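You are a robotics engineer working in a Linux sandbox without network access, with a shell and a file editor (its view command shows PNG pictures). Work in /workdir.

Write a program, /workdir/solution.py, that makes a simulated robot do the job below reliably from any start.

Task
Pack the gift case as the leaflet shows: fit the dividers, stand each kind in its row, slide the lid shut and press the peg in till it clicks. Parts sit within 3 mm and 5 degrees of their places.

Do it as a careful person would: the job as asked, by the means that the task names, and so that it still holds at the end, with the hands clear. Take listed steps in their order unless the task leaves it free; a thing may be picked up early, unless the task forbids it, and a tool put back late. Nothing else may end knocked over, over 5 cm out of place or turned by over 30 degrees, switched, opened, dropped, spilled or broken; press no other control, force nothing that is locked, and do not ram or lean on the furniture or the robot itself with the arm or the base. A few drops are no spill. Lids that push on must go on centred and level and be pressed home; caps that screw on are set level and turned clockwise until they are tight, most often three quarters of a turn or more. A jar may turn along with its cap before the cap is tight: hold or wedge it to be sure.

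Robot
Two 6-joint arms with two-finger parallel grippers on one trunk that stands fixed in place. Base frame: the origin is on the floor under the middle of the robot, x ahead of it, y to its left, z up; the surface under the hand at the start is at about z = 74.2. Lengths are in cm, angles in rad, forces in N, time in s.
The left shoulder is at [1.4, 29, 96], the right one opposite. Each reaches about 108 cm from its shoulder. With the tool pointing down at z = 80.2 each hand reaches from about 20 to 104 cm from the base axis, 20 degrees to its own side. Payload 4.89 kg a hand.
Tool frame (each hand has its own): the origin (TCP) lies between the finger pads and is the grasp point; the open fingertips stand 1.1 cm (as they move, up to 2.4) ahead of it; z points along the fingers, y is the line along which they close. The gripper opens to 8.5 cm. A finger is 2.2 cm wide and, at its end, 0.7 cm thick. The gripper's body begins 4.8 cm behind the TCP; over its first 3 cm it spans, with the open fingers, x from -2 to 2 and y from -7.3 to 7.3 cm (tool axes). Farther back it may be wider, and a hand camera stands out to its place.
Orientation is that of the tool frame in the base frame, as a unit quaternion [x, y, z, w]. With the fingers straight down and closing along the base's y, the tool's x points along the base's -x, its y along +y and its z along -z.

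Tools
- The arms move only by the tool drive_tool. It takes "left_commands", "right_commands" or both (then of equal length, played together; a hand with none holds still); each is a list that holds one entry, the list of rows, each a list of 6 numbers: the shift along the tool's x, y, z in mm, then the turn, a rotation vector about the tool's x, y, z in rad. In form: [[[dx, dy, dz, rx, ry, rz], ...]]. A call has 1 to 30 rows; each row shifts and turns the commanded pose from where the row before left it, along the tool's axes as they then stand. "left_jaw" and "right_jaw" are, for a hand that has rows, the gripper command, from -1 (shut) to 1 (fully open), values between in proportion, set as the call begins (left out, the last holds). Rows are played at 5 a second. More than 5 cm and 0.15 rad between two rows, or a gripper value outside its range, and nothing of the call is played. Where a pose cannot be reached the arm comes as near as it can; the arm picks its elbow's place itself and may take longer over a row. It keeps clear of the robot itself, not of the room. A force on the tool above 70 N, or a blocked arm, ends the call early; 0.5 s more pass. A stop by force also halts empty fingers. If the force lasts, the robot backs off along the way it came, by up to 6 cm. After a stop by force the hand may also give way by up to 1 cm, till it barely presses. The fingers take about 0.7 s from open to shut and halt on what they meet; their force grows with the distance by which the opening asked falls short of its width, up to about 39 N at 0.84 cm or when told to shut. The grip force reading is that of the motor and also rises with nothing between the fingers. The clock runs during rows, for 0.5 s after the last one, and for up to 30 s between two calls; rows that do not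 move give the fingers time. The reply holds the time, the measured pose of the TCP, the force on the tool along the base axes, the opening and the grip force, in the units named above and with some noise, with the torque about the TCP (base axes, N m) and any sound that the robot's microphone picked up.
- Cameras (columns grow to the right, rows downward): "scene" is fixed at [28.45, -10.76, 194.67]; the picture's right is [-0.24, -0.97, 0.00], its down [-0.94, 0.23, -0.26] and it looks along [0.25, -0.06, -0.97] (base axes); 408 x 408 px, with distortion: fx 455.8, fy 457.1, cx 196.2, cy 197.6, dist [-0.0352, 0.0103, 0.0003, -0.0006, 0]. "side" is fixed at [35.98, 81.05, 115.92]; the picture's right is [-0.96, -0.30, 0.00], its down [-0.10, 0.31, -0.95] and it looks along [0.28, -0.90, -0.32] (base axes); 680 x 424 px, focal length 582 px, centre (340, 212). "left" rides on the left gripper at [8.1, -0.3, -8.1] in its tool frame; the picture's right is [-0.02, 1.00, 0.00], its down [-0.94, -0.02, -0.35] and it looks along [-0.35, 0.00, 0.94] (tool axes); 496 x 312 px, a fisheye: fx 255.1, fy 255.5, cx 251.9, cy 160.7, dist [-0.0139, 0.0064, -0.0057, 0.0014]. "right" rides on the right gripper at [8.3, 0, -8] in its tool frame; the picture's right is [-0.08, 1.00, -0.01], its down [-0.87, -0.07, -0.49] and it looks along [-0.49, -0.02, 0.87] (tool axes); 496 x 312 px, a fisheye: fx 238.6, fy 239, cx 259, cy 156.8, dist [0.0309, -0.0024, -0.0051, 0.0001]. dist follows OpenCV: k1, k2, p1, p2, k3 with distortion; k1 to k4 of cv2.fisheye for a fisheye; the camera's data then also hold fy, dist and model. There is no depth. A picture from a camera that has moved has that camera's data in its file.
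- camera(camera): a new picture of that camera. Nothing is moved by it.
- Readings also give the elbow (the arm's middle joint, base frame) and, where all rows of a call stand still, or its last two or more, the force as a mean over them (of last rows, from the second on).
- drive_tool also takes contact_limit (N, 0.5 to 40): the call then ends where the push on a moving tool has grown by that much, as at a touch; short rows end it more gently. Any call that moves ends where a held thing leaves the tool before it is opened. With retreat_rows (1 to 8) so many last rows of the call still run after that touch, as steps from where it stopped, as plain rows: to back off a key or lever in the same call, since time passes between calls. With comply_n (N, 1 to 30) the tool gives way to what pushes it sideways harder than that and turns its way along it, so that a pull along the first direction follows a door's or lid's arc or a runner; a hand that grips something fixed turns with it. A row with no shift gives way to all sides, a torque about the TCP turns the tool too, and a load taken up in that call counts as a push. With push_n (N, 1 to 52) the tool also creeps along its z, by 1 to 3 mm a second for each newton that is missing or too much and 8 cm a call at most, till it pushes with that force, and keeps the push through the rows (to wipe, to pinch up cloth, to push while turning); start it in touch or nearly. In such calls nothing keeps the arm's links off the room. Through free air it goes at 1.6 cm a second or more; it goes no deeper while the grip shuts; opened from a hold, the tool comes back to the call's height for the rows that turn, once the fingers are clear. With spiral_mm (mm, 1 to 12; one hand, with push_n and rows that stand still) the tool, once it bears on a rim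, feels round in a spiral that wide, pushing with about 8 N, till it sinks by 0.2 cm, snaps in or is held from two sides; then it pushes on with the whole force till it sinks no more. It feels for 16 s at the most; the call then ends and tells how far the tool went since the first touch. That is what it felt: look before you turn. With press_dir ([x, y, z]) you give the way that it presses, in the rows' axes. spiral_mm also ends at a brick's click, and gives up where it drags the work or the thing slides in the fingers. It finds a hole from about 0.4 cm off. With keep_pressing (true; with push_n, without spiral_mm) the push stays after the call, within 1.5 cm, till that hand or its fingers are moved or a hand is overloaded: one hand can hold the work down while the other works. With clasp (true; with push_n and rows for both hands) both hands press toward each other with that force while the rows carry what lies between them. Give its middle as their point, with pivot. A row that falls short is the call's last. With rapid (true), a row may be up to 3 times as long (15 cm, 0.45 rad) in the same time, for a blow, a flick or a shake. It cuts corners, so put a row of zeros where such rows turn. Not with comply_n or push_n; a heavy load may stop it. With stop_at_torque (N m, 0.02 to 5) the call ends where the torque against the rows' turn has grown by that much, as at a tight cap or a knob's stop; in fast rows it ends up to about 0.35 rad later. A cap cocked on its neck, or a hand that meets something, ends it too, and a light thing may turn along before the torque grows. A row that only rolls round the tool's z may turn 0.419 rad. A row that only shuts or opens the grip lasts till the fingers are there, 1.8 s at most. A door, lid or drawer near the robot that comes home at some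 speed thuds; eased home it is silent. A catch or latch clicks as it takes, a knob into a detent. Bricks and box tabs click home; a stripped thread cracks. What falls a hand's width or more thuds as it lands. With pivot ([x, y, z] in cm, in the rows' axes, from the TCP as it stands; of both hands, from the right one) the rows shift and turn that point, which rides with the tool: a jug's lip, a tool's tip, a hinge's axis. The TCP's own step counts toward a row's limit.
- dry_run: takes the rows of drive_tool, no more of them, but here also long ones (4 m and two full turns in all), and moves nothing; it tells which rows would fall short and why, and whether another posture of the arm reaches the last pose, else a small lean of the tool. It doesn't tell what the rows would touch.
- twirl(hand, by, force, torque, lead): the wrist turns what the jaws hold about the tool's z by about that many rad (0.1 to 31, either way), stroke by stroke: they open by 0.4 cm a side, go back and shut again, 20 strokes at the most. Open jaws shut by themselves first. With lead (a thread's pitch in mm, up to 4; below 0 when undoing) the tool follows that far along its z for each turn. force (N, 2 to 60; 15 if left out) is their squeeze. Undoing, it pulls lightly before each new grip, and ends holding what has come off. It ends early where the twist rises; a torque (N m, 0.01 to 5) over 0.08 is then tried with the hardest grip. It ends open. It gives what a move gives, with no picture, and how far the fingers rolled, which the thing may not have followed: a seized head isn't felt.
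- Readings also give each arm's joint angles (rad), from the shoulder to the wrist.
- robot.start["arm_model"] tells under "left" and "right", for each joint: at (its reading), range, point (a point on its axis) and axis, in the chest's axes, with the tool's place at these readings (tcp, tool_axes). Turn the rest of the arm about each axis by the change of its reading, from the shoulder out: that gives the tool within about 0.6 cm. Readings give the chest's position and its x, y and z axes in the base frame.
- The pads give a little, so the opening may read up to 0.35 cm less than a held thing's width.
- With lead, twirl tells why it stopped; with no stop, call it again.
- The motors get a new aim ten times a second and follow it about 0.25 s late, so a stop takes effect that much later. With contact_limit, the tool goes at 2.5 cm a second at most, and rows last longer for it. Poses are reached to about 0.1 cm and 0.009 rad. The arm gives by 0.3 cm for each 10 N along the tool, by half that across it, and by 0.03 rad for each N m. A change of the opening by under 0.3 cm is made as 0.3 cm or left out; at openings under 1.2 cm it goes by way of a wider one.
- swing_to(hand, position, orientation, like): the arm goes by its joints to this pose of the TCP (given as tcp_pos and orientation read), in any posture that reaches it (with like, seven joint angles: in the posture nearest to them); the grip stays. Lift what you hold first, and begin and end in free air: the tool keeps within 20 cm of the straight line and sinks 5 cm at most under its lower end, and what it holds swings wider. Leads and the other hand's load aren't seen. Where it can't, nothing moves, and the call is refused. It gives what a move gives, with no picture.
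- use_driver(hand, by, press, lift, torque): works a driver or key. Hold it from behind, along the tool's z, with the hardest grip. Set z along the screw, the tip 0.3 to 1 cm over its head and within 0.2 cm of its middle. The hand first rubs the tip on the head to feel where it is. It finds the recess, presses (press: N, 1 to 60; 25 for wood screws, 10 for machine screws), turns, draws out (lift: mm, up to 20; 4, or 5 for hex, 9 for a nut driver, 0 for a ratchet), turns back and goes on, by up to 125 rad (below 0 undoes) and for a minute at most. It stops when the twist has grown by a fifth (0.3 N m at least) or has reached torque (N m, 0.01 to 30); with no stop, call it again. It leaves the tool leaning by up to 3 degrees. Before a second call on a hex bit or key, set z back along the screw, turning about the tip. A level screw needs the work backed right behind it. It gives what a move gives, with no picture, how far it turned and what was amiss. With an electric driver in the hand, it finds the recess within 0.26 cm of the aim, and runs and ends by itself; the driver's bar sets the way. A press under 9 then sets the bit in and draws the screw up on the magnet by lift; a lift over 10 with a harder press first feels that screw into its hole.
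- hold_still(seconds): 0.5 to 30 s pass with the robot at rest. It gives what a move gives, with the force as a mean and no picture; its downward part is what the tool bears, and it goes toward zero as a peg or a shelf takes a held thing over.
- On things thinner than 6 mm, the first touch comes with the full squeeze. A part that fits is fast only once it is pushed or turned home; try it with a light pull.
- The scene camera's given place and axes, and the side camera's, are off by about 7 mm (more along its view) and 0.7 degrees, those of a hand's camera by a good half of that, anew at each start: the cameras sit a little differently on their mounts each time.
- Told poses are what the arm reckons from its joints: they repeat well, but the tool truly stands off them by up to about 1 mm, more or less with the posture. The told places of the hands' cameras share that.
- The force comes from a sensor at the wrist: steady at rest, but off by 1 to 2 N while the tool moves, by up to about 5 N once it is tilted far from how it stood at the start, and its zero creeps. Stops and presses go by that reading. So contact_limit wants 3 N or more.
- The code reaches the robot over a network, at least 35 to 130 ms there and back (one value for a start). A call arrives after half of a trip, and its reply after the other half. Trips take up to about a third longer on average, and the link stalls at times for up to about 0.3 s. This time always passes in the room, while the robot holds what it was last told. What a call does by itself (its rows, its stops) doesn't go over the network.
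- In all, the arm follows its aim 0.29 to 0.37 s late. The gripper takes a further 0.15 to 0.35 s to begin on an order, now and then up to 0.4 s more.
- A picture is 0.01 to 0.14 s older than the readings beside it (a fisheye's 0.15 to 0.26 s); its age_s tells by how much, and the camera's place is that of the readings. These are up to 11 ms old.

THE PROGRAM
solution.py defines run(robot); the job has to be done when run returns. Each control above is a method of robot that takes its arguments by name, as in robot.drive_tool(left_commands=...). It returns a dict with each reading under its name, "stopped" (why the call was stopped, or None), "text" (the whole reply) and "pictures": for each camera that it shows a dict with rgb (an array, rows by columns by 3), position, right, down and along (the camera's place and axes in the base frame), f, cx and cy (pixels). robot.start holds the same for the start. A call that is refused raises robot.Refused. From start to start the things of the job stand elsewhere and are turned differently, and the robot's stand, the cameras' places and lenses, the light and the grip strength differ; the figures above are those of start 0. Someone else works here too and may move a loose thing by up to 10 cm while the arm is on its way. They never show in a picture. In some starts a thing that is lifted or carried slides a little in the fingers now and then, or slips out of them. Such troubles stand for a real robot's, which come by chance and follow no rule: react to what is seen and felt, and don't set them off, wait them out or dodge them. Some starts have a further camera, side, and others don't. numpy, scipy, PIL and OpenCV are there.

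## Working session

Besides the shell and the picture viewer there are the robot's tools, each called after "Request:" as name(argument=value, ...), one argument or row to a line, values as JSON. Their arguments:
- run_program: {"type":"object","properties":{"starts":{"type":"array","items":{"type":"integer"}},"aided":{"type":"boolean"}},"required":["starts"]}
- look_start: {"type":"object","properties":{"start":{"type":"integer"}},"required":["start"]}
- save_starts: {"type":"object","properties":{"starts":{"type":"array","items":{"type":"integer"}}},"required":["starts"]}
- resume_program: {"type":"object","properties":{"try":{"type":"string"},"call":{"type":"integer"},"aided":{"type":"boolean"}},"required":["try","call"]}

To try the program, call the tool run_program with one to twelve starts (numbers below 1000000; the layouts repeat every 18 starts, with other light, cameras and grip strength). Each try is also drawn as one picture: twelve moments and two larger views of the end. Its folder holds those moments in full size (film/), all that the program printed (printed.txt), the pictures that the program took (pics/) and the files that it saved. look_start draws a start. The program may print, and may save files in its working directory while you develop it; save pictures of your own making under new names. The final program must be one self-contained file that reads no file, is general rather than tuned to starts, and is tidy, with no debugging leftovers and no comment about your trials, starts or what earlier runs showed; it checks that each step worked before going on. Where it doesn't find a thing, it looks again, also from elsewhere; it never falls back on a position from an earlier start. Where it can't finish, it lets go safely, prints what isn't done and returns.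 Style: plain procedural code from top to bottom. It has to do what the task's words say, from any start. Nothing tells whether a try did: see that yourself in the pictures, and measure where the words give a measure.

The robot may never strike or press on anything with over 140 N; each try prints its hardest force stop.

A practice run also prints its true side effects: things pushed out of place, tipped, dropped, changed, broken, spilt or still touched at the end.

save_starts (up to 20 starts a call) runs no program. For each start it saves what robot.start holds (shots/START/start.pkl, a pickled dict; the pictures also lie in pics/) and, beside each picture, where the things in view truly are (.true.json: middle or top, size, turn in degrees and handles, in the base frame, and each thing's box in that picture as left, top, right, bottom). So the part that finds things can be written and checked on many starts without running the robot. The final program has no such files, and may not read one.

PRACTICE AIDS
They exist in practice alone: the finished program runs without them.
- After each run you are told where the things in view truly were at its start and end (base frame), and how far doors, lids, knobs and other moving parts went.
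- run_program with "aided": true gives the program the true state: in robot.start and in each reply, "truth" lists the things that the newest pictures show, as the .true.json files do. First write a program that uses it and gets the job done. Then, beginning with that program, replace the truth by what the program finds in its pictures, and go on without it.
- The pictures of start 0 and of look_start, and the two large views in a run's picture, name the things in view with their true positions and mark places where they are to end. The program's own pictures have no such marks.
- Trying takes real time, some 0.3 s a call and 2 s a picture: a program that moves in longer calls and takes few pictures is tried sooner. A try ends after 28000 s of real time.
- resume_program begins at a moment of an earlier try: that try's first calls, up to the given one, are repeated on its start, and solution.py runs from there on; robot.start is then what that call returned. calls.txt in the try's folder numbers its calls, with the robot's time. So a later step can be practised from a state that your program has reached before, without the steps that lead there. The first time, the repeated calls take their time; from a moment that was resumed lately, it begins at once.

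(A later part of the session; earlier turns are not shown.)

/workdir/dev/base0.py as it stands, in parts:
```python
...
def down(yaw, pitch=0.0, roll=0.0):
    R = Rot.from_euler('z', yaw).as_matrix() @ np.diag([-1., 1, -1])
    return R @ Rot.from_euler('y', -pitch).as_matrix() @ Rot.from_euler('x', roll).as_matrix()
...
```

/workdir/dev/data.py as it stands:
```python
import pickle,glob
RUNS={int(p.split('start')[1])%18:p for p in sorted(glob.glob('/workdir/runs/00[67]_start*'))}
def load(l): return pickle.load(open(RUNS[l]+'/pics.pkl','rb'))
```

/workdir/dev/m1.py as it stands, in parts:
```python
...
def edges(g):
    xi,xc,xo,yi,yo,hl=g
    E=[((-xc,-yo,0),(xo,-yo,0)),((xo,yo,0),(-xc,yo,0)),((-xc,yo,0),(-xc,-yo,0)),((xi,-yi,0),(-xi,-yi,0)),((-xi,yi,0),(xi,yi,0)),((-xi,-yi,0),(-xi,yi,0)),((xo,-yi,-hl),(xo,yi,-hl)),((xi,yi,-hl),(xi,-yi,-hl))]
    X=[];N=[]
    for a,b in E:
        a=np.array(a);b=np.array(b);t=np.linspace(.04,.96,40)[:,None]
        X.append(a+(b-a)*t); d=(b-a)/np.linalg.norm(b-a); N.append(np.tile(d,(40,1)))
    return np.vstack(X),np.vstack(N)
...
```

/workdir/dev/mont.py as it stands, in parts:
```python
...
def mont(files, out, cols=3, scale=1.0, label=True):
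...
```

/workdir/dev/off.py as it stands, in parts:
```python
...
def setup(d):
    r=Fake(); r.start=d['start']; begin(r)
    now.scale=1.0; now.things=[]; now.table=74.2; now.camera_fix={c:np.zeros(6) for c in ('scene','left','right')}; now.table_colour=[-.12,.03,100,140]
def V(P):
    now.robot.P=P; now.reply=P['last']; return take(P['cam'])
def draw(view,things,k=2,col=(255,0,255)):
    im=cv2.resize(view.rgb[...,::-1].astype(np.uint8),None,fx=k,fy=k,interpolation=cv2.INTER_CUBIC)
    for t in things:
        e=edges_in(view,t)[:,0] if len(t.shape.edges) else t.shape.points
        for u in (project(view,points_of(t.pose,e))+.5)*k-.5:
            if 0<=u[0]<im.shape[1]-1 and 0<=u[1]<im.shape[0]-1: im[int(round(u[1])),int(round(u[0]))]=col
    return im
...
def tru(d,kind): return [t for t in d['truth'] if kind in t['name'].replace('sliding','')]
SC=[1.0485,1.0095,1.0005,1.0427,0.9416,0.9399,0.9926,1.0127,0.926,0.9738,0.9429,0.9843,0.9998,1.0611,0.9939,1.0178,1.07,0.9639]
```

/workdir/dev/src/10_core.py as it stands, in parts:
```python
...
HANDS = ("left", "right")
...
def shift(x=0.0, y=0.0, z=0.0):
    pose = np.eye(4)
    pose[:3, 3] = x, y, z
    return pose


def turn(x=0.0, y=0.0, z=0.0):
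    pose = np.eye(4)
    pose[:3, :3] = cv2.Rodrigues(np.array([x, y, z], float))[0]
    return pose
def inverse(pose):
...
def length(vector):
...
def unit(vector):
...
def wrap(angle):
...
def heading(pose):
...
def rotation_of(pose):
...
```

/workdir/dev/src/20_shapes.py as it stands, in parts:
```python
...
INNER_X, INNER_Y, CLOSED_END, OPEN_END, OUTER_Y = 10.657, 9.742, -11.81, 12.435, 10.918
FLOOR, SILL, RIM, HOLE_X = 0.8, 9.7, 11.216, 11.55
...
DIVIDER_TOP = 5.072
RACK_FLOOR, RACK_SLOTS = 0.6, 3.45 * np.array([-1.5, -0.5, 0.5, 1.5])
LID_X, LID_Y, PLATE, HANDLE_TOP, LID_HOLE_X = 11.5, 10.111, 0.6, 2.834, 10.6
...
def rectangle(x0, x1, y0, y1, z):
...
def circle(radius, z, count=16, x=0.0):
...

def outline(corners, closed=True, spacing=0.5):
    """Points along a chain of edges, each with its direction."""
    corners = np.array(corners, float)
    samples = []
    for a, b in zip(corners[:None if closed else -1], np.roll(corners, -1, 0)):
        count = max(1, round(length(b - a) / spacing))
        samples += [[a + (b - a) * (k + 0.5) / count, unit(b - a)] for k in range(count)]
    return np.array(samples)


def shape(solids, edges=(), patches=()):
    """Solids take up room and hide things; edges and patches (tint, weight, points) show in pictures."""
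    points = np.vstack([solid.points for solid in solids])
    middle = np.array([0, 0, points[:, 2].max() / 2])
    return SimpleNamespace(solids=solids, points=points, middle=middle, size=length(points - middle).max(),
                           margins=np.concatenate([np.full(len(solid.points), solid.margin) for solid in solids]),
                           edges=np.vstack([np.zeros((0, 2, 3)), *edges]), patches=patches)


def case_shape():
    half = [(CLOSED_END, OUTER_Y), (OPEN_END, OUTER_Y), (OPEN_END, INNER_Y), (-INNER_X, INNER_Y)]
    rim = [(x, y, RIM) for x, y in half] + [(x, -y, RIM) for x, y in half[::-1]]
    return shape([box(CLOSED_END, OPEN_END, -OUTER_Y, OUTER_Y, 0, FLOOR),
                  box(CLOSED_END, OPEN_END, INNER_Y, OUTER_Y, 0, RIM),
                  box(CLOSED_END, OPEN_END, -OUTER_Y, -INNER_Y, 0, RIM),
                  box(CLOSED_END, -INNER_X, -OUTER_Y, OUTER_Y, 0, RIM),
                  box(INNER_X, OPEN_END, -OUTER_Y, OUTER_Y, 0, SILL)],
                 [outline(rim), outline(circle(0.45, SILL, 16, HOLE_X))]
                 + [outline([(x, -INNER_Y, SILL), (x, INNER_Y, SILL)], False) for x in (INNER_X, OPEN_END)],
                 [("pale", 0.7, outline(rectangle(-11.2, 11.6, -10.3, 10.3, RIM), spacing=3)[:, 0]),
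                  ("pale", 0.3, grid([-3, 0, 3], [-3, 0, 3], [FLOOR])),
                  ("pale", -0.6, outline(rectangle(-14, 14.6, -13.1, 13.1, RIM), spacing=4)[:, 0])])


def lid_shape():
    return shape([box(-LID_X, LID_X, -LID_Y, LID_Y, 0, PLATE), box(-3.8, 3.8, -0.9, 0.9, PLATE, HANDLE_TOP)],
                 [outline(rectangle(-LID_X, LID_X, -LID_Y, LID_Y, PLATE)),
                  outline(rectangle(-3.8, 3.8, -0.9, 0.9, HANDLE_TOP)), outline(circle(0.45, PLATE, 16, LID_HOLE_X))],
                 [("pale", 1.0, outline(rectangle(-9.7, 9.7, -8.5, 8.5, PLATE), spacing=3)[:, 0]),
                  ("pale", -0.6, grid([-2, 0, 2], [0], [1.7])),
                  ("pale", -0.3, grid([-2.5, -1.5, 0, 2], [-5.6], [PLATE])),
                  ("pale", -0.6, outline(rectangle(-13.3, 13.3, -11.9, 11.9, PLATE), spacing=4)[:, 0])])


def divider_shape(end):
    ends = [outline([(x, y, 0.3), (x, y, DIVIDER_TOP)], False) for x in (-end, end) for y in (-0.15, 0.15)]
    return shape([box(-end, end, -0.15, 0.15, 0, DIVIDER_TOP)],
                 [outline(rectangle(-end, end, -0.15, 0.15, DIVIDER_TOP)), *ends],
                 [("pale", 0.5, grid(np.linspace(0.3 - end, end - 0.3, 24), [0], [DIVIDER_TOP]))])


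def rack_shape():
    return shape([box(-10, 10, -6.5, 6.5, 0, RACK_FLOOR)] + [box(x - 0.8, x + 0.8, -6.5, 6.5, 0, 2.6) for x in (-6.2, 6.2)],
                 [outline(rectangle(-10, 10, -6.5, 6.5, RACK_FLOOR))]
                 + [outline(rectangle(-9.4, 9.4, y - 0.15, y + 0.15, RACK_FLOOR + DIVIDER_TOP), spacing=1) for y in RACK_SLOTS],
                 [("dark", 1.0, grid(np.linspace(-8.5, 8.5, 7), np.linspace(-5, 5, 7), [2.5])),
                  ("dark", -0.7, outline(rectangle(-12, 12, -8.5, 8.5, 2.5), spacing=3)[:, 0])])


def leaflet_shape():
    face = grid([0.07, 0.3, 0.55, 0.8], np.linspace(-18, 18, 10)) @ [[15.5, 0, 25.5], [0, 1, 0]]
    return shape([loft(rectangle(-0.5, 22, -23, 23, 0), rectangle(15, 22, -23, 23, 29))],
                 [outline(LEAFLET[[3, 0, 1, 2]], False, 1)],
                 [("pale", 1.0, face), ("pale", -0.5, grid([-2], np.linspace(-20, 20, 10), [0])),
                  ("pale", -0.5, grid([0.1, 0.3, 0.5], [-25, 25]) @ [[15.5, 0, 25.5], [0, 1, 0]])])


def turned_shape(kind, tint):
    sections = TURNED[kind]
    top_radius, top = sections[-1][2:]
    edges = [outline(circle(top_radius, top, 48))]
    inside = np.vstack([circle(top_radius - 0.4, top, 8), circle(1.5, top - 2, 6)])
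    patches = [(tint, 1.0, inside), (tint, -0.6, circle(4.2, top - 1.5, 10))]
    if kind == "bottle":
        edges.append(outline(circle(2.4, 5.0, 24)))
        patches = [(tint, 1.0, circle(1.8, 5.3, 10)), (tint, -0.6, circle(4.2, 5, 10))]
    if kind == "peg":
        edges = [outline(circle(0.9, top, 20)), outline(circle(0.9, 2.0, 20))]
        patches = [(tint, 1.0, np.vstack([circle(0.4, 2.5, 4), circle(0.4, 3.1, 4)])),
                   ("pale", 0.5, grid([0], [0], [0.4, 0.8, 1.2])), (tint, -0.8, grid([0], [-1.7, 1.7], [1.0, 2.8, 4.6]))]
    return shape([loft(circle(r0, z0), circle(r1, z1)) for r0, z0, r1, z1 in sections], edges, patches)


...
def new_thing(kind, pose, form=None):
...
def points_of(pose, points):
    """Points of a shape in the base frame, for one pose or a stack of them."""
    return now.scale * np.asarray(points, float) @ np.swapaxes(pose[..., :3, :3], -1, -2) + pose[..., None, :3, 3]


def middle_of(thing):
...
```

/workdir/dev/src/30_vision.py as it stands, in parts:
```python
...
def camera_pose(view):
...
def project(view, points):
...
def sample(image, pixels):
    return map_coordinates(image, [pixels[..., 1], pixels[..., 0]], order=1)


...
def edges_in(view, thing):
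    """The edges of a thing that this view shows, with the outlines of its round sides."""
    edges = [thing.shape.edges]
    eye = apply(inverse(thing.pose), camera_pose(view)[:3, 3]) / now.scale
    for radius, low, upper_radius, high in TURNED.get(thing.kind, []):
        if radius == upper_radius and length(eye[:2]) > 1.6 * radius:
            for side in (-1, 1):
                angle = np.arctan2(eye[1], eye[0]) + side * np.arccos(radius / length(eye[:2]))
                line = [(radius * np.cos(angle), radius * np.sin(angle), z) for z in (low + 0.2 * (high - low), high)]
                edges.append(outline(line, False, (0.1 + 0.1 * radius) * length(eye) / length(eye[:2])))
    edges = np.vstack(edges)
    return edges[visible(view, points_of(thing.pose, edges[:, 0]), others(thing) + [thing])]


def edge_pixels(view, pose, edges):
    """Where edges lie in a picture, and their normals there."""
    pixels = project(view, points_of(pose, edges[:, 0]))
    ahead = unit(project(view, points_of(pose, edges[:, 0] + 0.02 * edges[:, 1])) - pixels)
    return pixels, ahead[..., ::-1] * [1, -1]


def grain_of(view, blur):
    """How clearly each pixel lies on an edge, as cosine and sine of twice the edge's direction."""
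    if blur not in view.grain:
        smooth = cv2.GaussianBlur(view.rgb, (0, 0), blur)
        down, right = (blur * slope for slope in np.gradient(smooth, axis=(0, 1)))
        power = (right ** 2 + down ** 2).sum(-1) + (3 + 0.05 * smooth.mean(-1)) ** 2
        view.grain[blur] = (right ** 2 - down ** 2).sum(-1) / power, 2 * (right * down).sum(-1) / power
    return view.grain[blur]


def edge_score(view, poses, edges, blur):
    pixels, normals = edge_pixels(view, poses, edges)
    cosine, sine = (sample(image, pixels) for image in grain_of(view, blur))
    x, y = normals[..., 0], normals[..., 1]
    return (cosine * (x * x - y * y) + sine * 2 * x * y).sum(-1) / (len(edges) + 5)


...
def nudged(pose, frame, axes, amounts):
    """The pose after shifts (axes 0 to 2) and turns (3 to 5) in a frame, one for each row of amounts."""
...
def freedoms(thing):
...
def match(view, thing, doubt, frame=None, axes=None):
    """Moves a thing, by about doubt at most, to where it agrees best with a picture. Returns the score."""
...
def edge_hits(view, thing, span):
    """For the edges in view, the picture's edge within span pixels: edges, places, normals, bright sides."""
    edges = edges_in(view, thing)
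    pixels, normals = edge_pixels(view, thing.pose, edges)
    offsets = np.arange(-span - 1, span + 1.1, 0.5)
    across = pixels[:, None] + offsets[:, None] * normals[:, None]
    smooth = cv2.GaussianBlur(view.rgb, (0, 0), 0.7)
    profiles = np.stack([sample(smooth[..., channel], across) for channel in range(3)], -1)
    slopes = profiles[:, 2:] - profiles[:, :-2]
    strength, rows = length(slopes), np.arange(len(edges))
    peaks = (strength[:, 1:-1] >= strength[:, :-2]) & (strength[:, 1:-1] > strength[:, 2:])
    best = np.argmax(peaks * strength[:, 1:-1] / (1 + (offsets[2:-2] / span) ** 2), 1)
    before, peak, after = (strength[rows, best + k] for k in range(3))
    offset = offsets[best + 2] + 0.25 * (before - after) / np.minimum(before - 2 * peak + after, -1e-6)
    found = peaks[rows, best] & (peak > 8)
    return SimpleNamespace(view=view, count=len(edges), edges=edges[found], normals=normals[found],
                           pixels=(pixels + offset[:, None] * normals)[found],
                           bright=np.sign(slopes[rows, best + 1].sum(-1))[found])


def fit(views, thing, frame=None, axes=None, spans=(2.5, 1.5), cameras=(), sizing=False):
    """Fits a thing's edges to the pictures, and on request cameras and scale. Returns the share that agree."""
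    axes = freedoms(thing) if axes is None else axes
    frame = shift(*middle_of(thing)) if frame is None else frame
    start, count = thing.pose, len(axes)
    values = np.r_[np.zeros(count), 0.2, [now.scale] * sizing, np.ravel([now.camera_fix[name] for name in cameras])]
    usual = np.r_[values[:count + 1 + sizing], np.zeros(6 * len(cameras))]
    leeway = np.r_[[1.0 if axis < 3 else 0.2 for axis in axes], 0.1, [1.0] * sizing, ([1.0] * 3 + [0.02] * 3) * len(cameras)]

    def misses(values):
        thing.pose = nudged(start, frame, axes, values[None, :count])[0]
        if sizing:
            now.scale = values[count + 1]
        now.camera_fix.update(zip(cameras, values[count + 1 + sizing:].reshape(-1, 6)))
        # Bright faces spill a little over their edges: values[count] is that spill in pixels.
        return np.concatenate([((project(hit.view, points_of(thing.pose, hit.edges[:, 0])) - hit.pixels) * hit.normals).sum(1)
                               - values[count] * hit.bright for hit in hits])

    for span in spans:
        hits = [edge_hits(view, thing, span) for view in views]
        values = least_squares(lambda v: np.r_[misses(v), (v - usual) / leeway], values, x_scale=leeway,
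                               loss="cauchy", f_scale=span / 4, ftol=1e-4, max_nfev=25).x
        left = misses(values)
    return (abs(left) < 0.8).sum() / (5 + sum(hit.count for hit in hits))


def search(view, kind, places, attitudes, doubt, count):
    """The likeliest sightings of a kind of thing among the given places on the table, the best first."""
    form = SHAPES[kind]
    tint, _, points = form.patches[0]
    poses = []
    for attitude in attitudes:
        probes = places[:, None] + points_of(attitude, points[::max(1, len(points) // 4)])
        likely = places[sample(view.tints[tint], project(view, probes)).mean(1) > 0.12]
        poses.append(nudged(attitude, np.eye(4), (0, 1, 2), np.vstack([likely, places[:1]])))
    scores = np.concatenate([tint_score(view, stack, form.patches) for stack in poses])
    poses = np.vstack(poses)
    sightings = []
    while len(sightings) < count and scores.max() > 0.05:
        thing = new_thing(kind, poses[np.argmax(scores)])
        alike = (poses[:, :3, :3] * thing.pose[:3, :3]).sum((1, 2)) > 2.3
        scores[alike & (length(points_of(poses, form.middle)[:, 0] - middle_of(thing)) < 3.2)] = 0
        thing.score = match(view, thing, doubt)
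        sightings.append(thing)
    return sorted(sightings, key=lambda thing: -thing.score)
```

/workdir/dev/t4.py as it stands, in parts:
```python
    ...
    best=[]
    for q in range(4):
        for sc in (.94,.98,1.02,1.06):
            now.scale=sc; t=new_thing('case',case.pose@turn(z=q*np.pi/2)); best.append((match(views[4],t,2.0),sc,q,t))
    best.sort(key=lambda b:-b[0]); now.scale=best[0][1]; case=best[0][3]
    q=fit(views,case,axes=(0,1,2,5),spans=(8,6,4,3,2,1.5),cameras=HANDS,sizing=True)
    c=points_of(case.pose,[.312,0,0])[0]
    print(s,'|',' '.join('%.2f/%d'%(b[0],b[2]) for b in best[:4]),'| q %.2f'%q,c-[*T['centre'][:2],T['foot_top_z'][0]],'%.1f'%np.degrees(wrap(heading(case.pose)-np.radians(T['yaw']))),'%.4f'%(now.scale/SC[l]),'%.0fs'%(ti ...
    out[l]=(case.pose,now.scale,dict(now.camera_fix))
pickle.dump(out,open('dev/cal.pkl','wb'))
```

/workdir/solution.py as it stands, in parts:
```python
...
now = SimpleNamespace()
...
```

```bash
cd /workdir && sed -i 's/return now.scale \* np.asarray(points, float) @ np.swapaxes/return now.scale * np.reshape(points, (-1, 3)) @ np.swapaxes/' dev/src/20_shapes.py && export OMP_NUM_THREADS=1 OPENBLAS_NUM_THREADS=1 && python3 dev/t4.py
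```

```text
0 1.38@1.6 1.13@2.8 1.07@30.1 0.93@28.0 0.83@35.3 | 1.35/2 1.25/2 1.24/0 1.23/0 | q 0.81 [0.04 0.07 0.22] -0.3 0.9927 3s
1 1.64@0.8 1.03@4.1 0.98@35.5 0.90@42.4 0.84@43.2 | 1.53/2 1.50/0 1.44/1 1.43/2 | q 0.69 [0.03 0.02 0.04] 0.4 0.9950 3s
2 1.70@1.7 1.05@2.6 1.04@4.8 1.03@2.0 0.99@4.2 | 1.48/2 1.40/0 1.25/2 1.19/3 | q 0.94 [ 0.05  0.04 -0.1 ] 0.3 1.0020 3s
3 1.44@1.8 0.98@25.0 0.82@25.3 0.82@39.6 0.75@48.3 | 1.51/2 1.33/0 1.30/2 1.23/0 | q 0.91 [ 0.03 -0.01  0.06] -0.3 0.9975 3s
4 1.38@1.3 1.17@2.3 1.15@2.6 0.94@35.4 0.59@70.7 | 1.70/2 1.52/0 1.27/1 1.22/0 | q 0.95 [-0.04 -0.02 -0.04] -0.5 1.0022 3s
5 1.13@0.9 0.77@22.3 0.76@20.7 0.75@27.7 0.71@25.6 | 1.45/2 1.32/0 1.06/1 1.03/0 | q 0.60 [-0.62 -0.47  0.35] 0.2 0.9549 3s
6 1.64@1.8 1.08@30.2 0.91@36.6 0.88@30.8 0.82@40.6 | 1.75/2 1.52/0 1.41/2 1.33/0 | q 0.96 [-0.03  0.04 -0.01] 0.2 0.9989 3s
7 1.57@1.0 1.14@2.1 1.12@1.0 0.95@3.9 0.95@32.2 | 1.56/2 1.43/0 1.34/2 1.26/0 | q 0.67 [-0.35 -0.77  0.58] -0.4 0.9309 3s
8 1.17@3.0 0.83@39.4 0.79@38.1 0.71@41.7 0.66@41.2 | 1.15/2 1.10/0 1.08/1 1.03/3 | q 0.46 [ 2.24 -0.16 -1.22] 90.9 1.0972 3s
9 1.48@1.6 1.18@2.3 1.14@0.9 0.97@4.1 0.81@4.5 | 1.21/0 1.14/0 1.13/2 1.13/2 | q 0.69 [ 0.04 -0.01 -0.05] 0.6 1.0014 3s
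10 1.34@0.6 1.33@0.6 1.17@3.0 0.88@39.3 0.87@36.6 | 1.34/0 1.26/3 1.25/0 1.25/1 | q 0.45 [-2.04  1.37 -1.57] -90.2 1.1228 3s
11 1.44@0.5 0.82@3.1 0.74@60.8 0.72@42.5 0.62@50.2 | 1.26/2 1.04/0 1.01/2 0.89/0 | q 0.91 [ 0.03 -0.04 -0.02] 0.3 0.9949 3s
12 1.80@1.6 1.23@1.6 1.22@1.7 1.08@4.6 1.07@33.1 | 1.45/1 1.41/0 1.37/2 1.32/0 | q 0.56 [-2.28 -0.95 -1.41] 90.1 1.1051 3s
13 1.42@0.1 1.18@1.3 1.03@33.5 0.98@37.8 0.92@36.9 | 1.33/2 1.30/0 1.19/2 1.15/1 | q 0.75 [ 0.02 -0.06  0.07] 0.1 0.9896 3s
14 1.68@0.5 1.35@1.6 1.35@1.7 1.06@3.8 0.82@42.7 | 1.48/2 1.41/0 1.30/2 1.27/1 | q 0.97 [ 0.04 -0.05 -0.04] -0.5 1.0046 3s
15 1.67@0.6 1.60@0.7 1.12@4.1 1.07@32.2 0.92@28.9 | 1.58/0 1.42/0 1.42/2 1.39/2 | q 0.93 [-0.03  0.07 -0.08] 0.0 1.0007 3s
16 1.33@1.8 1.28@0.7 1.25@2.9 0.88@39.2 0.87@34.5 | 1.75/3 1.43/1 1.40/3 1.33/1 | q 0.92 [-0.07 -0.02 -0.1 ] -0.0 1.0048 3s
17 1.46@1.2 1.15@2.7 1.14@0.9 1.06@42.4 0.80@41.0 | 1.63/2 1.39/0 1.31/2 1.26/0 | q 0.84 [ 0.04 -0.   -0.3 ] -0.5 1.0116 3s
```

```bash
cd /workdir && cat > dev/t5.py <<'E'
exec(open('/workdir/dev/off.py').read())
import pickle
C=pickle.load(open('dev/cal.pkl','rb')); ims=[]
for l,i in [(1,0),(1,5),(9,1),(17,6)]:
    d=load(l); setup(d); pose,now.scale,now.camera_fix=C[l]; case=new_thing('case',pose)
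    views=[V(P) for P in d['pics'] if P['tag']=='case']
    print(l,now.camera_fix['left']*[1,1,1,57,57,57],now.camera_fix['right']*[1,1,1,57,57,57])
    for v in views:
        t=new_thing('case',pose); q=fit([v],t,frame=camera_pose(v),axes=range(6),spans=(4,3,2,1.5)); e=inverse(camera_pose(v))@t.pose@inverse(pose)@camera_pose(v); print('  %.2f'%q,e[:3,3],rotation_of(e)*57)
    ims.append(draw(views[i],[case],1.5))
mont(ims,'v/a.png',2)
E
export OMP_NUM_THREADS=1 OPENBLAS_NUM_THREADS=1; python3 dev/t5.py
```

```text
1 [ 0.22 -0.08 -1.08 -0.63 -0.02 -0.33] [-0.14 -0.08 -0.69 -0.21 -0.07  0.23]
  0.72 [-0.17 -2.11  0.37] [-3.22  0.25  0.24]
  0.78 [-0.37 -0.48 -0.05] [-0.87  0.21 -0.3 ]
  0.70 [ 0.19 -0.52  0.13] [-1.11 -0.1  -0.23]
  0.78 [ 0.09 -0.42 -0.01] [-0.74 -0.09 -0.55]
  0.94 [ 0.03 -0.01 -0.03] [-0.02 -0.06  0.01]
  0.98 [-0.06 -0.01  0.01] [-0.03  0.1   0.11]
  0.93 [-0.02  0.06 -0.01] [ 0.13  0.11 -0.05]
  0.95 [ 0.01 -0.01  0.01] [-0.03 -0.05 -0.04]
1 [ 0.22 -0.08 -1.08 -0.63 -0.02 -0.33] [-0.14 -0.08 -0.69 -0.21 -0.07  0.23]
  0.72 [-0.17 -2.11  0.37] [-3.22  0.25  0.24]
  0.78 [-0.37 -0.48 -0.05] [-0.87  0.21 -0.3 ]
  0.70 [ 0.19 -0.52  0.13] [-1.11 -0.1  -0.23]
  0.78 [ 0.09 -0.42 -0.01] [-0.74 -0.09 -0.55]
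  0.94 [ 0.03 -0.01 -0.03] [-0.02 -0.06  0.01]
  0.98 [-0.06 -0.01  0.01] [-0.03  0.1   0.11]
  0.93 [-0.02  0.06 -0.01] [ 0.13  0.11 -0.05]
  0.95 [ 0.01 -0.01  0.01] [-0.03 -0.05 -0.04]
9 [-0.28  0.09 -0.35 -0.36 -0.1   0.08] [-0.72  0.43 -1.12 -0.29  0.42 -0.45]
  0.89 [ 0.14 -0.01  0.02] [-0.03 -0.22 -0.07]
  0.93 [0.05 0.02 0.  ] [ 0.05 -0.08  0.06]
  0.76 [ 0.07 -0.01  0.01] [ 0.04 -0.14 -0.13]
  0.98 [-0.01 -0.07  0.  ] [-0.18  0.02 -0.  ]
  0.56 [0.02 0.09 0.11] [ 0.03 -0.18 -0.06]
  0.58 [-0.93 -0.45 -0.2 ] [-1.03  1.57  0.94]
  0.58 [-0.26 -0.01 -0.08] [-0.19  0.6   0.3 ]
  0.73 [-0.08 -0.31  0.02] [-0.56  0.24 -0.05]
17 [ 0.92  0.01  0.05 -0.2  -0.35 -0.19] [-0.21 -0.22  0.62 -0.73 -0.01  0.48]
  0.92 [ 0.2  -0.03 -0.11] [-0.03 -0.22 -0.12]
  0.94 [ 0.3  -0.07 -0.1 ] [ 0.14 -0.43 -0.14]
  0.94 [ 0.16  0.09 -0.01] [ 0.23 -0.43 -0.29]
  0.96 [ 0.17  0.01 -0.02] [-0.08 -0.4  -0.19]
  0.92 [-0.02 -0.16  0.01] [-0.28  0.02  0.04]
  0.93 [-0.07  0.03  0.05] [0.09 0.12 0.09]
  0.83 [-0.    0.01  0.01] [-0.    0.04 -0.08]
  0.91 [-0.11 -0.19 -0.04] [-0.42  0.26  0.12]
```

View /workdir/v/a.png

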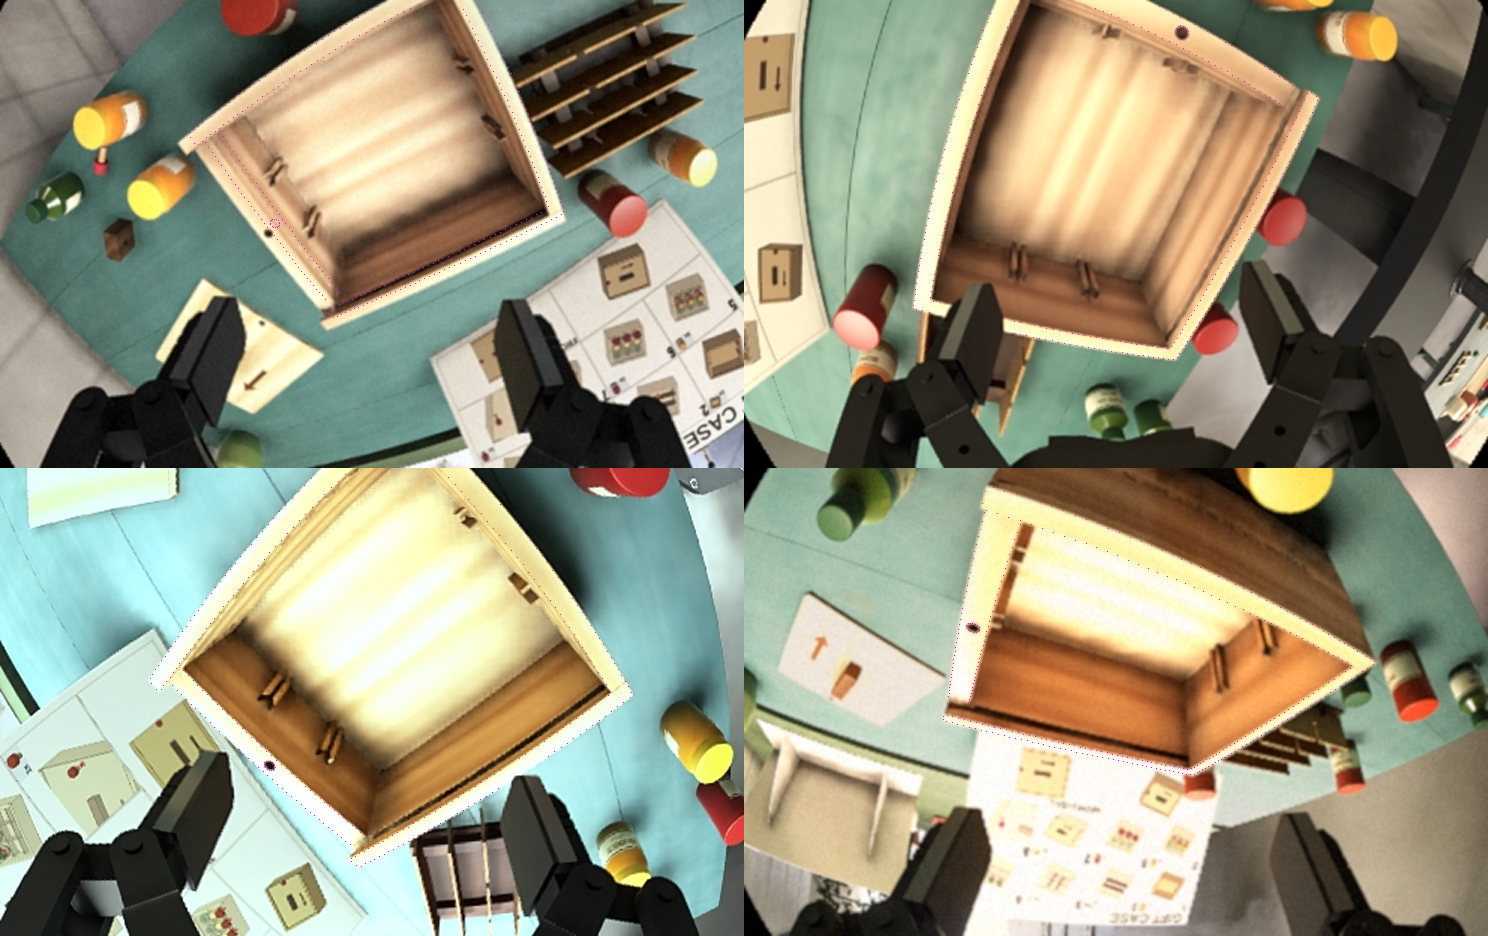

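```bash
cd /workdir && python3 - <<'E'
import re
p='dev/src/20_shapes.py'; s=open(p).read()
s=s.replace('''def outline(corners, closed=True, spacing=0.5):
    """Points along a chain of edges, each with its direction."""''','''def outline(corners, closed=True, spacing=0.5, lit=True):
    """Samples along a chain of edges: point, direction and whether the left side is sure to be the brighter."""''')
s=s.replace("samples += [[a + (b - a) * (k + 0.5) / count, unit(b - a)] for k in range(count)]","samples += [np.r_[a + (b - a) * (k + 0.5) / count, unit(b - a), lit] for k in range(count)]")
s=s.replace(")[:, 0])",")[:, :3])").replace("np.zeros((0, 2, 3))","np.zeros((0, 7))")
s=s.replace("rim = [(x, y, RIM) for x, y in half] + [(x, -y, RIM) for x, y in half[::-1]]","rim = [(x, -y, RIM) for x, y in half] + [(x, y, RIM) for x, y in half[::-1]]\n    sill = rectangle(INNER_X, OPEN_END, -INNER_Y, INNER_Y, SILL)")
s=s.replace('''[outline(rim), outline(circle(0.45, SILL, 16, HOLE_X))]
                 + [outline([(x, -INNER_Y, SILL), (x, INNER_Y, SILL)], False) for x in (INNER_X, OPEN_END)],''','''[outline(rim), outline(sill[[1, 2]], False), outline(sill[[3, 0]], False),
                  outline(circle(0.45, SILL, 16, HOLE_X)[::-1])],''')
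s=s.replace("outline(rectangle(-3.8, 3.8, -0.9, 0.9, HANDLE_TOP)), outline(circle(0.45, PLATE, 16, LID_HOLE_X))]","outline(rectangle(-3.8, 3.8, -0.9, 0.9, HANDLE_TOP), lit=False),\n                  outline(circle(0.45, PLATE, 16, LID_HOLE_X)[::-1])]")
s=s.replace("(x, y, DIVIDER_TOP)], False)","(x, y, DIVIDER_TOP)], False, lit=False)").replace("6.5, RACK_FLOOR))]","6.5, RACK_FLOOR), lit=False)]")
s=s.replace("LEAFLET[[3, 0, 1, 2]]","LEAFLET[[2, 1, 0, 3]]")
s=s.replace("top, 48))]","top, 48), lit=False)]").replace("5.0, 24)))","5.0, 24), lit=False))").replace("edges = [outline(circle(0.9, top, 20)), outline(circle(0.9, 2.0, 20))]","edges = [outline(circle(0.9, z, 20), lit=False) for z in (2.0, top)]")
open(p,'w').write(s)
p='dev/src/30_vision.py'; s=open(p).read()
s=s.replace("edges[:, 0]","edges[:, :3]").replace("edges[:, 1]","edges[:, 3:6]")
s=s.replace("length(eye) / length(eye[:2])))","length(eye) / length(eye[:2]), lit=False))")
s=s.replace('''    return map_coordinates(image, [pixels[..., 1], pixels[..., 0]], order=1)
''','''    flat = np.r_[pixels.reshape(-1, 2), [[0, 0]]].astype(np.float32)
    parts = [cv2.remap(image, flat[None, k:k + 30000], None, cv2.INTER_LINEAR)[0] for k in range(0, len(flat), 30000)]
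    return np.concatenate(parts)[:-1].reshape(pixels.shape[:-1] + image.shape[2:])
''')
s=s.replace('''"""How clearly each pixel lies on an edge, as cosine and sine of twice the edge's direction."""''','''"""How clearly each pixel lies on an edge (as cosine and sine of twice its direction), and the slope of red."""''')
s=s.replace("view.grain[blur] = (right ** 2 - down ** 2).sum(-1) / power, 2 * (right * down).sum(-1) / power","view.grain[blur] = np.dstack([(right ** 2 - down ** 2).sum(-1) / power, 2 * (right * down).sum(-1) / power,\n                                      right[..., 0], down[..., 0]])")
s=s.replace("cosine, sine = (sample(image, pixels) for image in grain_of(view, blur))","cosine, sine, right, down = np.moveaxis(sample(grain_of(view, blur), pixels), -1, 0)")
s=s.replace("    return (cosine * (x * x - y * y) + sine * 2 * x * y).sum(-1) / (len(edges) + 5)","    plausible = edges[:, 6] * (right * x + down * y) >= 0\n    return (plausible * (cosine * (x * x - y * y) + sine * 2 * x * y)).sum(-1) / (len(edges) + 5)")
s=s.replace('''    smooth = cv2.GaussianBlur(view.rgb, (0, 0), 0.7)
    profiles = np.stack([sample(smooth[..., channel], across) for channel in range(3)], -1)
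''','''    profiles = sample(cv2.GaussianBlur(view.rgb, (0, 0), 0.7), across)
''')
s=s.replace("(strength[:, 1:-1] > strength[:, 2:])\n","(strength[:, 1:-1] > strength[:, 2:])\n    peaks &= edges[:, 6:] * slopes[:, 1:-1, 0] >= 0\n")
a=s.index("def fit("); b=s.index("def search(")
s=s[:a]+'''def solve(hits, thing, frame, axes, spread, cameras=(), sizing=False):
    """Least squares over edge hits for a thing's pose, and on request the cameras and the scale."""
    start, count = thing.pose, len(axes)
    usual = np.r_[np.zeros(count), 0.2, [now.scale] * sizing, np.zeros(6 * len(cameras))]
    leeway = np.r_[np.where(np.array(axes) < 3, 2.0, 0.3), 0.1, [1.0] * sizing, ([0.7] * 3 + [0.012] * 3) * len(cameras)]

    def misses(values):
        thing.pose = nudged(start, frame, axes, values[None, :count])[0]
        if sizing:
            now.scale = values[count + 1]
        now.camera_fix.update(zip(cameras, values[count + 1 + sizing:].reshape(-1, 6)))
        # Bright faces spill a little over their edges: values[count] is that spill in pixels.
        return np.concatenate([((project(hit.view, points_of(thing.pose, hit.edges[:, :3])) - hit.pixels) * hit.normals).sum(1)
                               - values[count] * hit.bright for hit in hits])

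    def costs(values):
        miss = misses(values)
        return np.r_[np.sign(miss) * spread * np.sqrt(np.log1p((miss / spread) ** 2)), (values - usual) / leeway]

    guess = np.r_[usual[:count + 1 + sizing], np.ravel([now.camera_fix[name] for name in cameras])]
    left = misses(least_squares(costs, guess, x_scale=leeway, ftol=1e-5, max_nfev=30).x)
    return (abs(left) < 0.8).sum() / (5 + sum(hit.count for hit in hits))


def fit(views, thing, frame=None, axes=None, spans=(2.5, 1.5), **more):
    """Fits a thing's edges to the pictures. Returns the share of them that agree."""
    axes = freedoms(thing) if axes is None else axes
    frame = shift(*middle_of(thing)) if frame is None else frame
    for span in spans:
        share = solve([edge_hits(view, thing, span) for view in views], thing, frame, axes, span / 3, **more)
    return share


'''+s[b:]
open(p,'w').write(s)
p='dev/t4.py'; s=open(p).read()
a=s.index("    best=[]"); b=s.index("    c=points_of")
s=s[:a]+'''    best=[]
    for q in range(4):
        ts=[new_thing('case',case.pose@turn(z=q*np.pi/2)) for v in views]
        best.append((np.mean([match(v,t,2.4,axes=(0,1,2,5)) for v,t in zip(views,ts)]),0,q,ts))
    best.sort(key=lambda b:-b[0]); ts=best[0][3]
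    qs=[fit([v],t,axes=range(6),spans=(4,2.5,1.5)) for v,t in zip(views,ts)]
    case=new_thing('case',case.pose@turn(z=best[0][2]*np.pi/2))
    solve([edge_hits(v,t,1.5) for v,t in zip(views,ts)],case,case.pose,(0,1,2,5),4,cameras=HANDS,sizing=True)
    q=fit(views,case,axes=(0,1,2,5),spans=(3,1.5),cameras=HANDS,sizing=True); s='%d %.2f'%(l,min(qs))+' '.join(str(now.camera_fix[h]*[1,1,1,57,57,57]) for h in HANDS)
'''+s[b:]
open(p,'w').write(s)
E
sed -i '/map_coordinates/d' dev/src/10_core.py; sed -i '1a import os; os.environ["OMP_NUM_THREADS"]=os.environ["OPENBLAS_NUM_THREADS"]="1"' dev/off.py; python3 dev/t4.py
```

```text
0 0.78[ 0.1  -0.12 -0.5   0.05 -0.04 -0.01] [-0.38  0.14 -0.09 -0.37  0.08  0.2 ] | 1.58/2 1.36/0 1.18/3 1.16/1 | q 0.79 [0.02 0.07 0.24] -0.4 0.9929 20s
1 0.91[ 0.26 -0.42 -0.32  0.13  0.46  0.11] [-0.16 -0.08 -0.86 -0.22 -0.02  0.16] | 1.65/2 1.41/0 1.28/3 1.26/1 | q 0.95 [ 0.03  0.02 -0.04] 0.5 1.0017 18s
2 0.85[ 0.47  0.39 -0.5  -0.15  0.23 -0.03] [-0.37 -0.35  0.56  0.38  0.19  0.42] | 1.59/2 1.32/0 1.15/3 1.10/1 | q 0.94 [ 0.05  0.04 -0.1 ] 0.3 1.0020 20s
3 0.85[ 0.19 -0.1   0.21 -0.24  0.15 -0.02] [-0.03 -0.01  0.35 -0.15  0.68  0.01] | 1.54/2 1.26/0 1.17/1 1.13/3 | q 0.90 [ 0.03 -0.01  0.05] -0.3 0.9976 21s
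4 0.89[ 0.04 -0.04 -0.2  -0.08 -0.06  0.03] [ 0.08 -0.16 -0.12  0.52 -0.27 -0.49] | 1.67/2 1.43/0 1.27/3 1.22/1 | q 0.94 [-0.04 -0.02 -0.04] -0.5 1.0019 21s
5 0.89[-0.11  0.06  0.33 -0.41 -0.09  0.39] [-0.03  0.24  0.05 -0.45  0.74  0.17] | 1.49/2 1.26/0 1.09/3 1.08/1 | q 0.92 [-0.05  0.   -0.05] 0.2 0.9939 23s
6 0.92[ 0.05  0.19 -0.22  0.25 -0.17 -0.29] [-0.17 -0.08  0.07 -0.31 -0.07 -0.34] | 1.65/2 1.41/0 1.26/1 1.21/3 | q 0.96 [-0.03  0.04 -0.02] 0.2 0.9989 22s
7 0.82[ 0.28 -0.05  0.17 -0.36 -0.02  0.07] [ 0.13 -0.01 -0.23 -0.42 -0.01  0.31] | 1.61/2 1.32/0 1.24/3 1.23/1 | q 0.92 [ 0.03 -0.06 -0.13] -0.5 1.0015 23s
8 0.82[-0.29  0.01  0.25 -0.37  0.51  0.3 ] [-0.2  -0.2  -0.63  0.6   0.38 -0.43] | 1.60/1 1.34/3 1.16/2 1.08/0 | q 0.93 [ 0.01 -0.01 -0.12] 0.6 1.0085 23s
9 0.73[-0.38  0.1  -0.57 -0.41  0.13 -0.14] [-0.08  0.3  -0.06  0.51  0.88 -0.54] | 1.44/0 1.25/2 1.19/1 1.17/3 | q 0.78 [ 0.04  0.02 -0.07] 0.9 1.0084 23s
10 0.83[ 0.07  0.11 -0.24  0.16  0.32 -0.08] [-0.13 -0.01 -0.69 -0.51  0.3  -0.15] | 1.62/1 1.36/3 1.21/0 1.18/2 | q 0.88 [-0.    0.01  0.08] 0.0 1.0009 23s
11 0.83[-0.23 -0.06  0.52 -0.29  0.29  0.32] [-0.39 -0.14  0.26 -0.46  0.5  -0.27] | 1.30/2 1.04/0 1.00/3 0.99/1 | q 0.88 [ 0.03 -0.04 -0.03] 0.3 0.9954 24s
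12 0.90[ 0.16 -0.06  0.38 -0.42  0.17  0.09] [ 0.06 -0.01 -0.15 -0.3  -0.39 -0.09] | 1.58/0 1.34/2 1.19/1 1.16/3 | q 0.94 [-0.05  0.01 -0.02] 0.3 0.9976 22s
13 0.83[ 0.52 -0.22  1.02  0.1   0.37  0.17] [ 0.03  0.24  0.06 -0.2   0.17  0.58] | 1.48/2 1.24/0 1.09/1 1.06/3 | q 0.90 [ 0.01 -0.09  0.07] -0.2 0.9931 22s
14 0.90[ 0.48 -0.04 -0.18 -0.18 -0.07  0.15] [-0.17 -0.05 -0.91 -0.24  0.02  0.26] | 1.68/2 1.45/0 1.29/1 1.23/3 | q 0.96 [ 0.04 -0.05 -0.04] -0.5 1.0041 21s
15 0.82[ 0.39 -0.17  0.15 -0.37  0.42 -0.12] [ 0.15 -0.04  0.59  0.18 -0.07  0.03] | 1.56/0 1.31/2 1.24/3 1.19/1 | q 0.93 [-0.03  0.07 -0.08] -0.0 1.0010 22s
16 0.88[ 0.2   0.09  0.12  0.03  0.43 -0.01] [-0.31 -0.05 -0.58 -0.23  0.2   0.18] | 1.64/3 1.38/1 1.22/2 1.19/0 | q 0.92 [-0.07 -0.01 -0.1 ] -0.0 1.0042 21s
17 0.60[ 0.91  0.06 -0.03 -0.13 -0.37 -0.22] [-0.19 -0.19  0.54 -0.67 -0.04  0.45] | 1.54/2 1.30/0 1.17/1 1.15/3 | q 0.83 [ 0.03 -0.01 -0.32] -0.5 1.0145 22s
```

```bash
cd /workdir && cat > dev/t5.py <<'E'
exec(open('/workdir/dev/off.py').read())
import pickle
C=pickle.load(open('dev/cal.pkl','rb')); ims=[]
for l in [0,9,17,13,8,11]:
    d=load(l); setup(d); T=tru(d,'case')[0]
    for h in HANDS:
        pose,now.scale,fx=C[l]; now.camera_fix=dict(fx); case=new_thing('case',pose)
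        views=[V(P) for P in d['pics'] if P['tag']=='case' and P['cam']==h]
        q=fit(views,case,axes=(0,1,2,5),spans=(4,3,1.5),cameras=[h],sizing=True)
        rep=lambda:(points_of(case.pose,[.312,0,0])[0]-[*T['centre'][:2],T['foot_top_z'][0]],'top %.2f'%(points_of(case.pose,[0,0,RIM])[0,2]-T['foot_top_z'][1]),'%.2f'%np.degrees(wrap(heading(case.pose)-np.radians(T['yaw']))),'%.4f'%(now.scale/SC[l]))
        print(l,h,'%.2f'%q,*rep(),end=' | ')
        q=fit(views,case,axes=range(6),spans=(3,1.5),cameras=[h],sizing=True)
        print('%.2f'%q,*rep(),case.pose[:2,2]*57)
E
python3 dev/t5.py
```

```text
0 left 0.91 [0.07 0.09 0.1 ] top 0.05 -0.58 0.9988 | 0.91 [0.08 0.09 0.11] top 0.05 -0.62 0.9981 [-0.05  0.01]
0 right 0.91 [-0.11  0.01  0.03] top -0.10 -0.16 0.9926 | 0.91 [-0.14  0.   -0.03] top -0.14 -0.17 0.9939 [0.19 0.02]
9 left 0.88 [ 0.04 -0.02 -0.11] top -0.09 0.20 0.9993 | 0.88 [ 0.03 -0.03 -0.11] top -0.10 0.44 0.9995 [0.09 0.09]
9 right 0.84 [ 0.13  0.13 -0.3 ] top -0.03 0.72 1.0224 | 0.84 [ 0.14  0.11 -0.31] top -0.05 0.93 1.0218 [0.01 0.14]
17 left 0.88 [-0.01 -0.07 -0.39] top -0.07 -0.94 1.0279 | 0.89 [-0.07 -0.07 -0.45] top -0.10 -0.94 1.0307 [0.33 0.05]
17 right 0.89 [ 0.05  0.01 -0.27] top -0.16 -0.30 1.0085 | 0.89 [ 0.09 -0.   -0.24] top -0.15 -0.17 1.0079 [-0.28  0.11]
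13 left 0.90 [-0.02 -0.15  0.01] top 0.01 -0.22 0.9998 | 0.90 [-0.03 -0.15  0.04] top 0.02 -0.09 0.9987 [0.17 0.05]
13 right 0.94 [ 0.01 -0.06  0.08] top -0.04 0.15 0.9900 | 0.94 [ 0.01 -0.08  0.07] top -0.04 0.25 0.9905 [-0.    0.12]
8 left 0.95 [-0.02 -0.04 -0.03] top 0.01 0.66 1.0053 | 0.96 [-0.06 -0.02 -0.1 ] top -0.02 0.70 1.0093 [ 0.31 -0.12]
8 right 0.94 [ 0.02  0.02 -0.14] top -0.06 0.58 1.0087 | 0.94 [ 0.02  0.02 -0.14] top -0.06 0.58 1.0083 [0.   0.02]
11 left 0.87 [ 0.02 -0.05 -0.02] top -0.01 0.18 0.9971 | 0.87 [ 0.01 -0.05 -0.03] top -0.02 0.20 0.9974 [0.03 0.01]
11 right 0.89 [ 0.05 -0.05 -0.05] top -0.08 0.48 0.9935 | 0.89 [ 0.05 -0.04 -0.04] top -0.08 0.50 0.9927 [-0.06 -0.01]
```

```bash
cd /workdir && cat > dev/t6.py <<'E'
exec(open('/workdir/dev/off.py').read())
import pickle
C=pickle.load(open('dev/cal.pkl','rb')); ims=[]
for l in [0,9,17,13,8,11,6,14]:
    d=load(l); setup(d); T=tru(d,'case')[0]
    for h in HANDS:
        pose,now.scale,fx=C[l]; now.camera_fix=dict(fx); case=new_thing('case',pose)
        views=[V(P) for P in d['pics'] if P['tag']=='case' and P['cam']==h]
        q=fit(views,case,axes=(0,1,2,5),spans=(4,3,1.5),cameras=[h],sizing=True)
        hits=[edge_hits(v,case,2) for v in views]; f0,c0=views[0].focal.copy(),views[0].centre.copy(); p0=case.pose; fx0=now.camera_fix[h].copy(); s0=now.scale; b0=views[0].bend.copy()
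        out='%d %s'%(l,h[0])
        for mode in (0,1):
            def res(p):
                case.pose=p0@shift(*p[:3])@turn(z=p[3]); now.scale=s0+p[4]; now.camera_fix[h]=fx0+p[5:11]
                for v in views: v.focal=f0*(1+mode*p[11]); v.centre=c0+mode*p[12:14]; v.bend=b0+[0,0,0,mode*p[14],0]
                return np.concatenate([((project(t.view,points_of(case.pose,t.edges[:,:3]))-t.pixels)*t.normals).sum(1)-p[15+i] for i,t in enumerate(hits)]+[p*1e-3])
            o=least_squares(res,np.zeros(19),loss='cauchy',f_scale=.4,x_scale='jac'); p=o.x
            out+=' | %.3f s %.4f z %.2f yaw %.2f '%(np.median(abs(o.fun)),now.scale/SC[l],case.pose[2,3]-T['foot_top_z'][0],np.degrees(wrap(heading(case.pose)-np.radians(T['yaw']))))+str(p[11:15]*[100,1,1,100] if mode else p[15:])
        print(out)
E
python3 dev/t6.py
```

```text
0 l | 0.144 s 0.9990 z 0.11 yaw -0.66 [0.33 0.36 0.44 0.36] | 0.133 s 0.9964 z 0.13 yaw -0.67 [ 0.61  3.34 -1.04 -0.81]
0 r | 0.184 s 0.9898 z 0.06 yaw -0.17 [0.66 0.45 0.41 0.34] | 0.173 s 0.9938 z -0.02 yaw -0.12 [ 0.7  -4.24 -0.7  -0.5 ]
9 l | 0.152 s 0.9994 z -0.10 yaw 0.20 [0.44 0.29 0.46 0.27] | 0.142 s 0.9947 z -0.04 yaw 0.21 [ 0.77 -0.73  4.17 -0.45]
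9 r | 0.255 s 1.0214 z -0.27 yaw 0.80 [0.44 0.26 0.4  0.5 ] | 0.211 s 1.0309 z -0.40 yaw 0.79 [  0.15 -10.13  -2.58  -0.18]
17 l | 0.236 s 1.0310 z -0.42 yaw -1.02 [0.21 0.38 0.24 0.31] | 0.199 s 1.0299 z -0.43 yaw -1.21 [ 0.77  6.13 -1.93 -1.21]
17 r | 0.179 s 1.0067 z -0.25 yaw -0.30 [0.5  0.37 0.49 0.53] | 0.181 s 1.0115 z -0.29 yaw -0.28 [-0.43 -4.78 -4.28  0.03]
13 l | 0.171 s 0.9993 z 0.02 yaw -0.25 [0.36 0.34 0.38 0.42] | 0.160 s 1.0039 z -0.03 yaw -0.16 [-0.44  4.3  -2.22 -0.34]
13 r | 0.144 s 0.9899 z 0.08 yaw 0.14 [0.26 0.25 0.27 0.24] | 0.123 s 0.9875 z 0.10 yaw 0.09 [ 0.63 -4.17 -0.24 -0.14]
8 l | 0.181 s 1.0052 z -0.03 yaw 0.66 [0.35 0.29 0.27 0.39] | 0.170 s 1.0070 z -0.04 yaw 0.66 [-0.07 -2.2  -1.11 -0.81]
8 r | 0.156 s 1.0092 z -0.14 yaw 0.60 [0.28 0.3  0.32 0.29] | 0.149 s 1.0056 z -0.11 yaw 0.57 [ 0.54 -4.57  0.99 -0.14]
11 l | 0.142 s 0.9966 z -0.02 yaw 0.16 [0.34 0.31 0.27 0.37] | 0.139 s 0.9950 z -0.00 yaw 0.15 [ 0.35 -0.76 -0.07 -0.59]
11 r | 0.177 s 0.9928 z -0.04 yaw 0.49 [0.28 0.28 0.3  0.37] | 0.158 s 0.9883 z -0.00 yaw 0.44 [ 0.9  -4.01  0.98 -0.27]
6 l | 0.131 s 1.0028 z -0.01 yaw 0.27 [0.29 0.29 0.23 0.3 ] | 0.133 s 1.0029 z -0.01 yaw 0.27 [ 0.01  0.79  0.22 -0.18]
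6 r | 0.155 s 0.9952 z -0.04 yaw 0.44 [0.18 0.17 0.11 0.19] | 0.146 s 0.9938 z -0.03 yaw 0.42 [ 0.36 -2.68 -0.09 -0.06]
14 l | 0.160 s 0.9972 z -0.05 yaw -0.75 [0.24 0.3  0.26 0.28] | 0.155 s 0.9962 z -0.04 yaw -0.74 [ 0.43  1.09  0.65 -0.57]
14 r | 0.139 s 1.0130 z -0.12 yaw -0.38 [0.27 0.27 0.24 0.24] | 0.126 s 1.0122 z -0.11 yaw -0.38 [ 0.08 -1.5   1.   -0.94]
```

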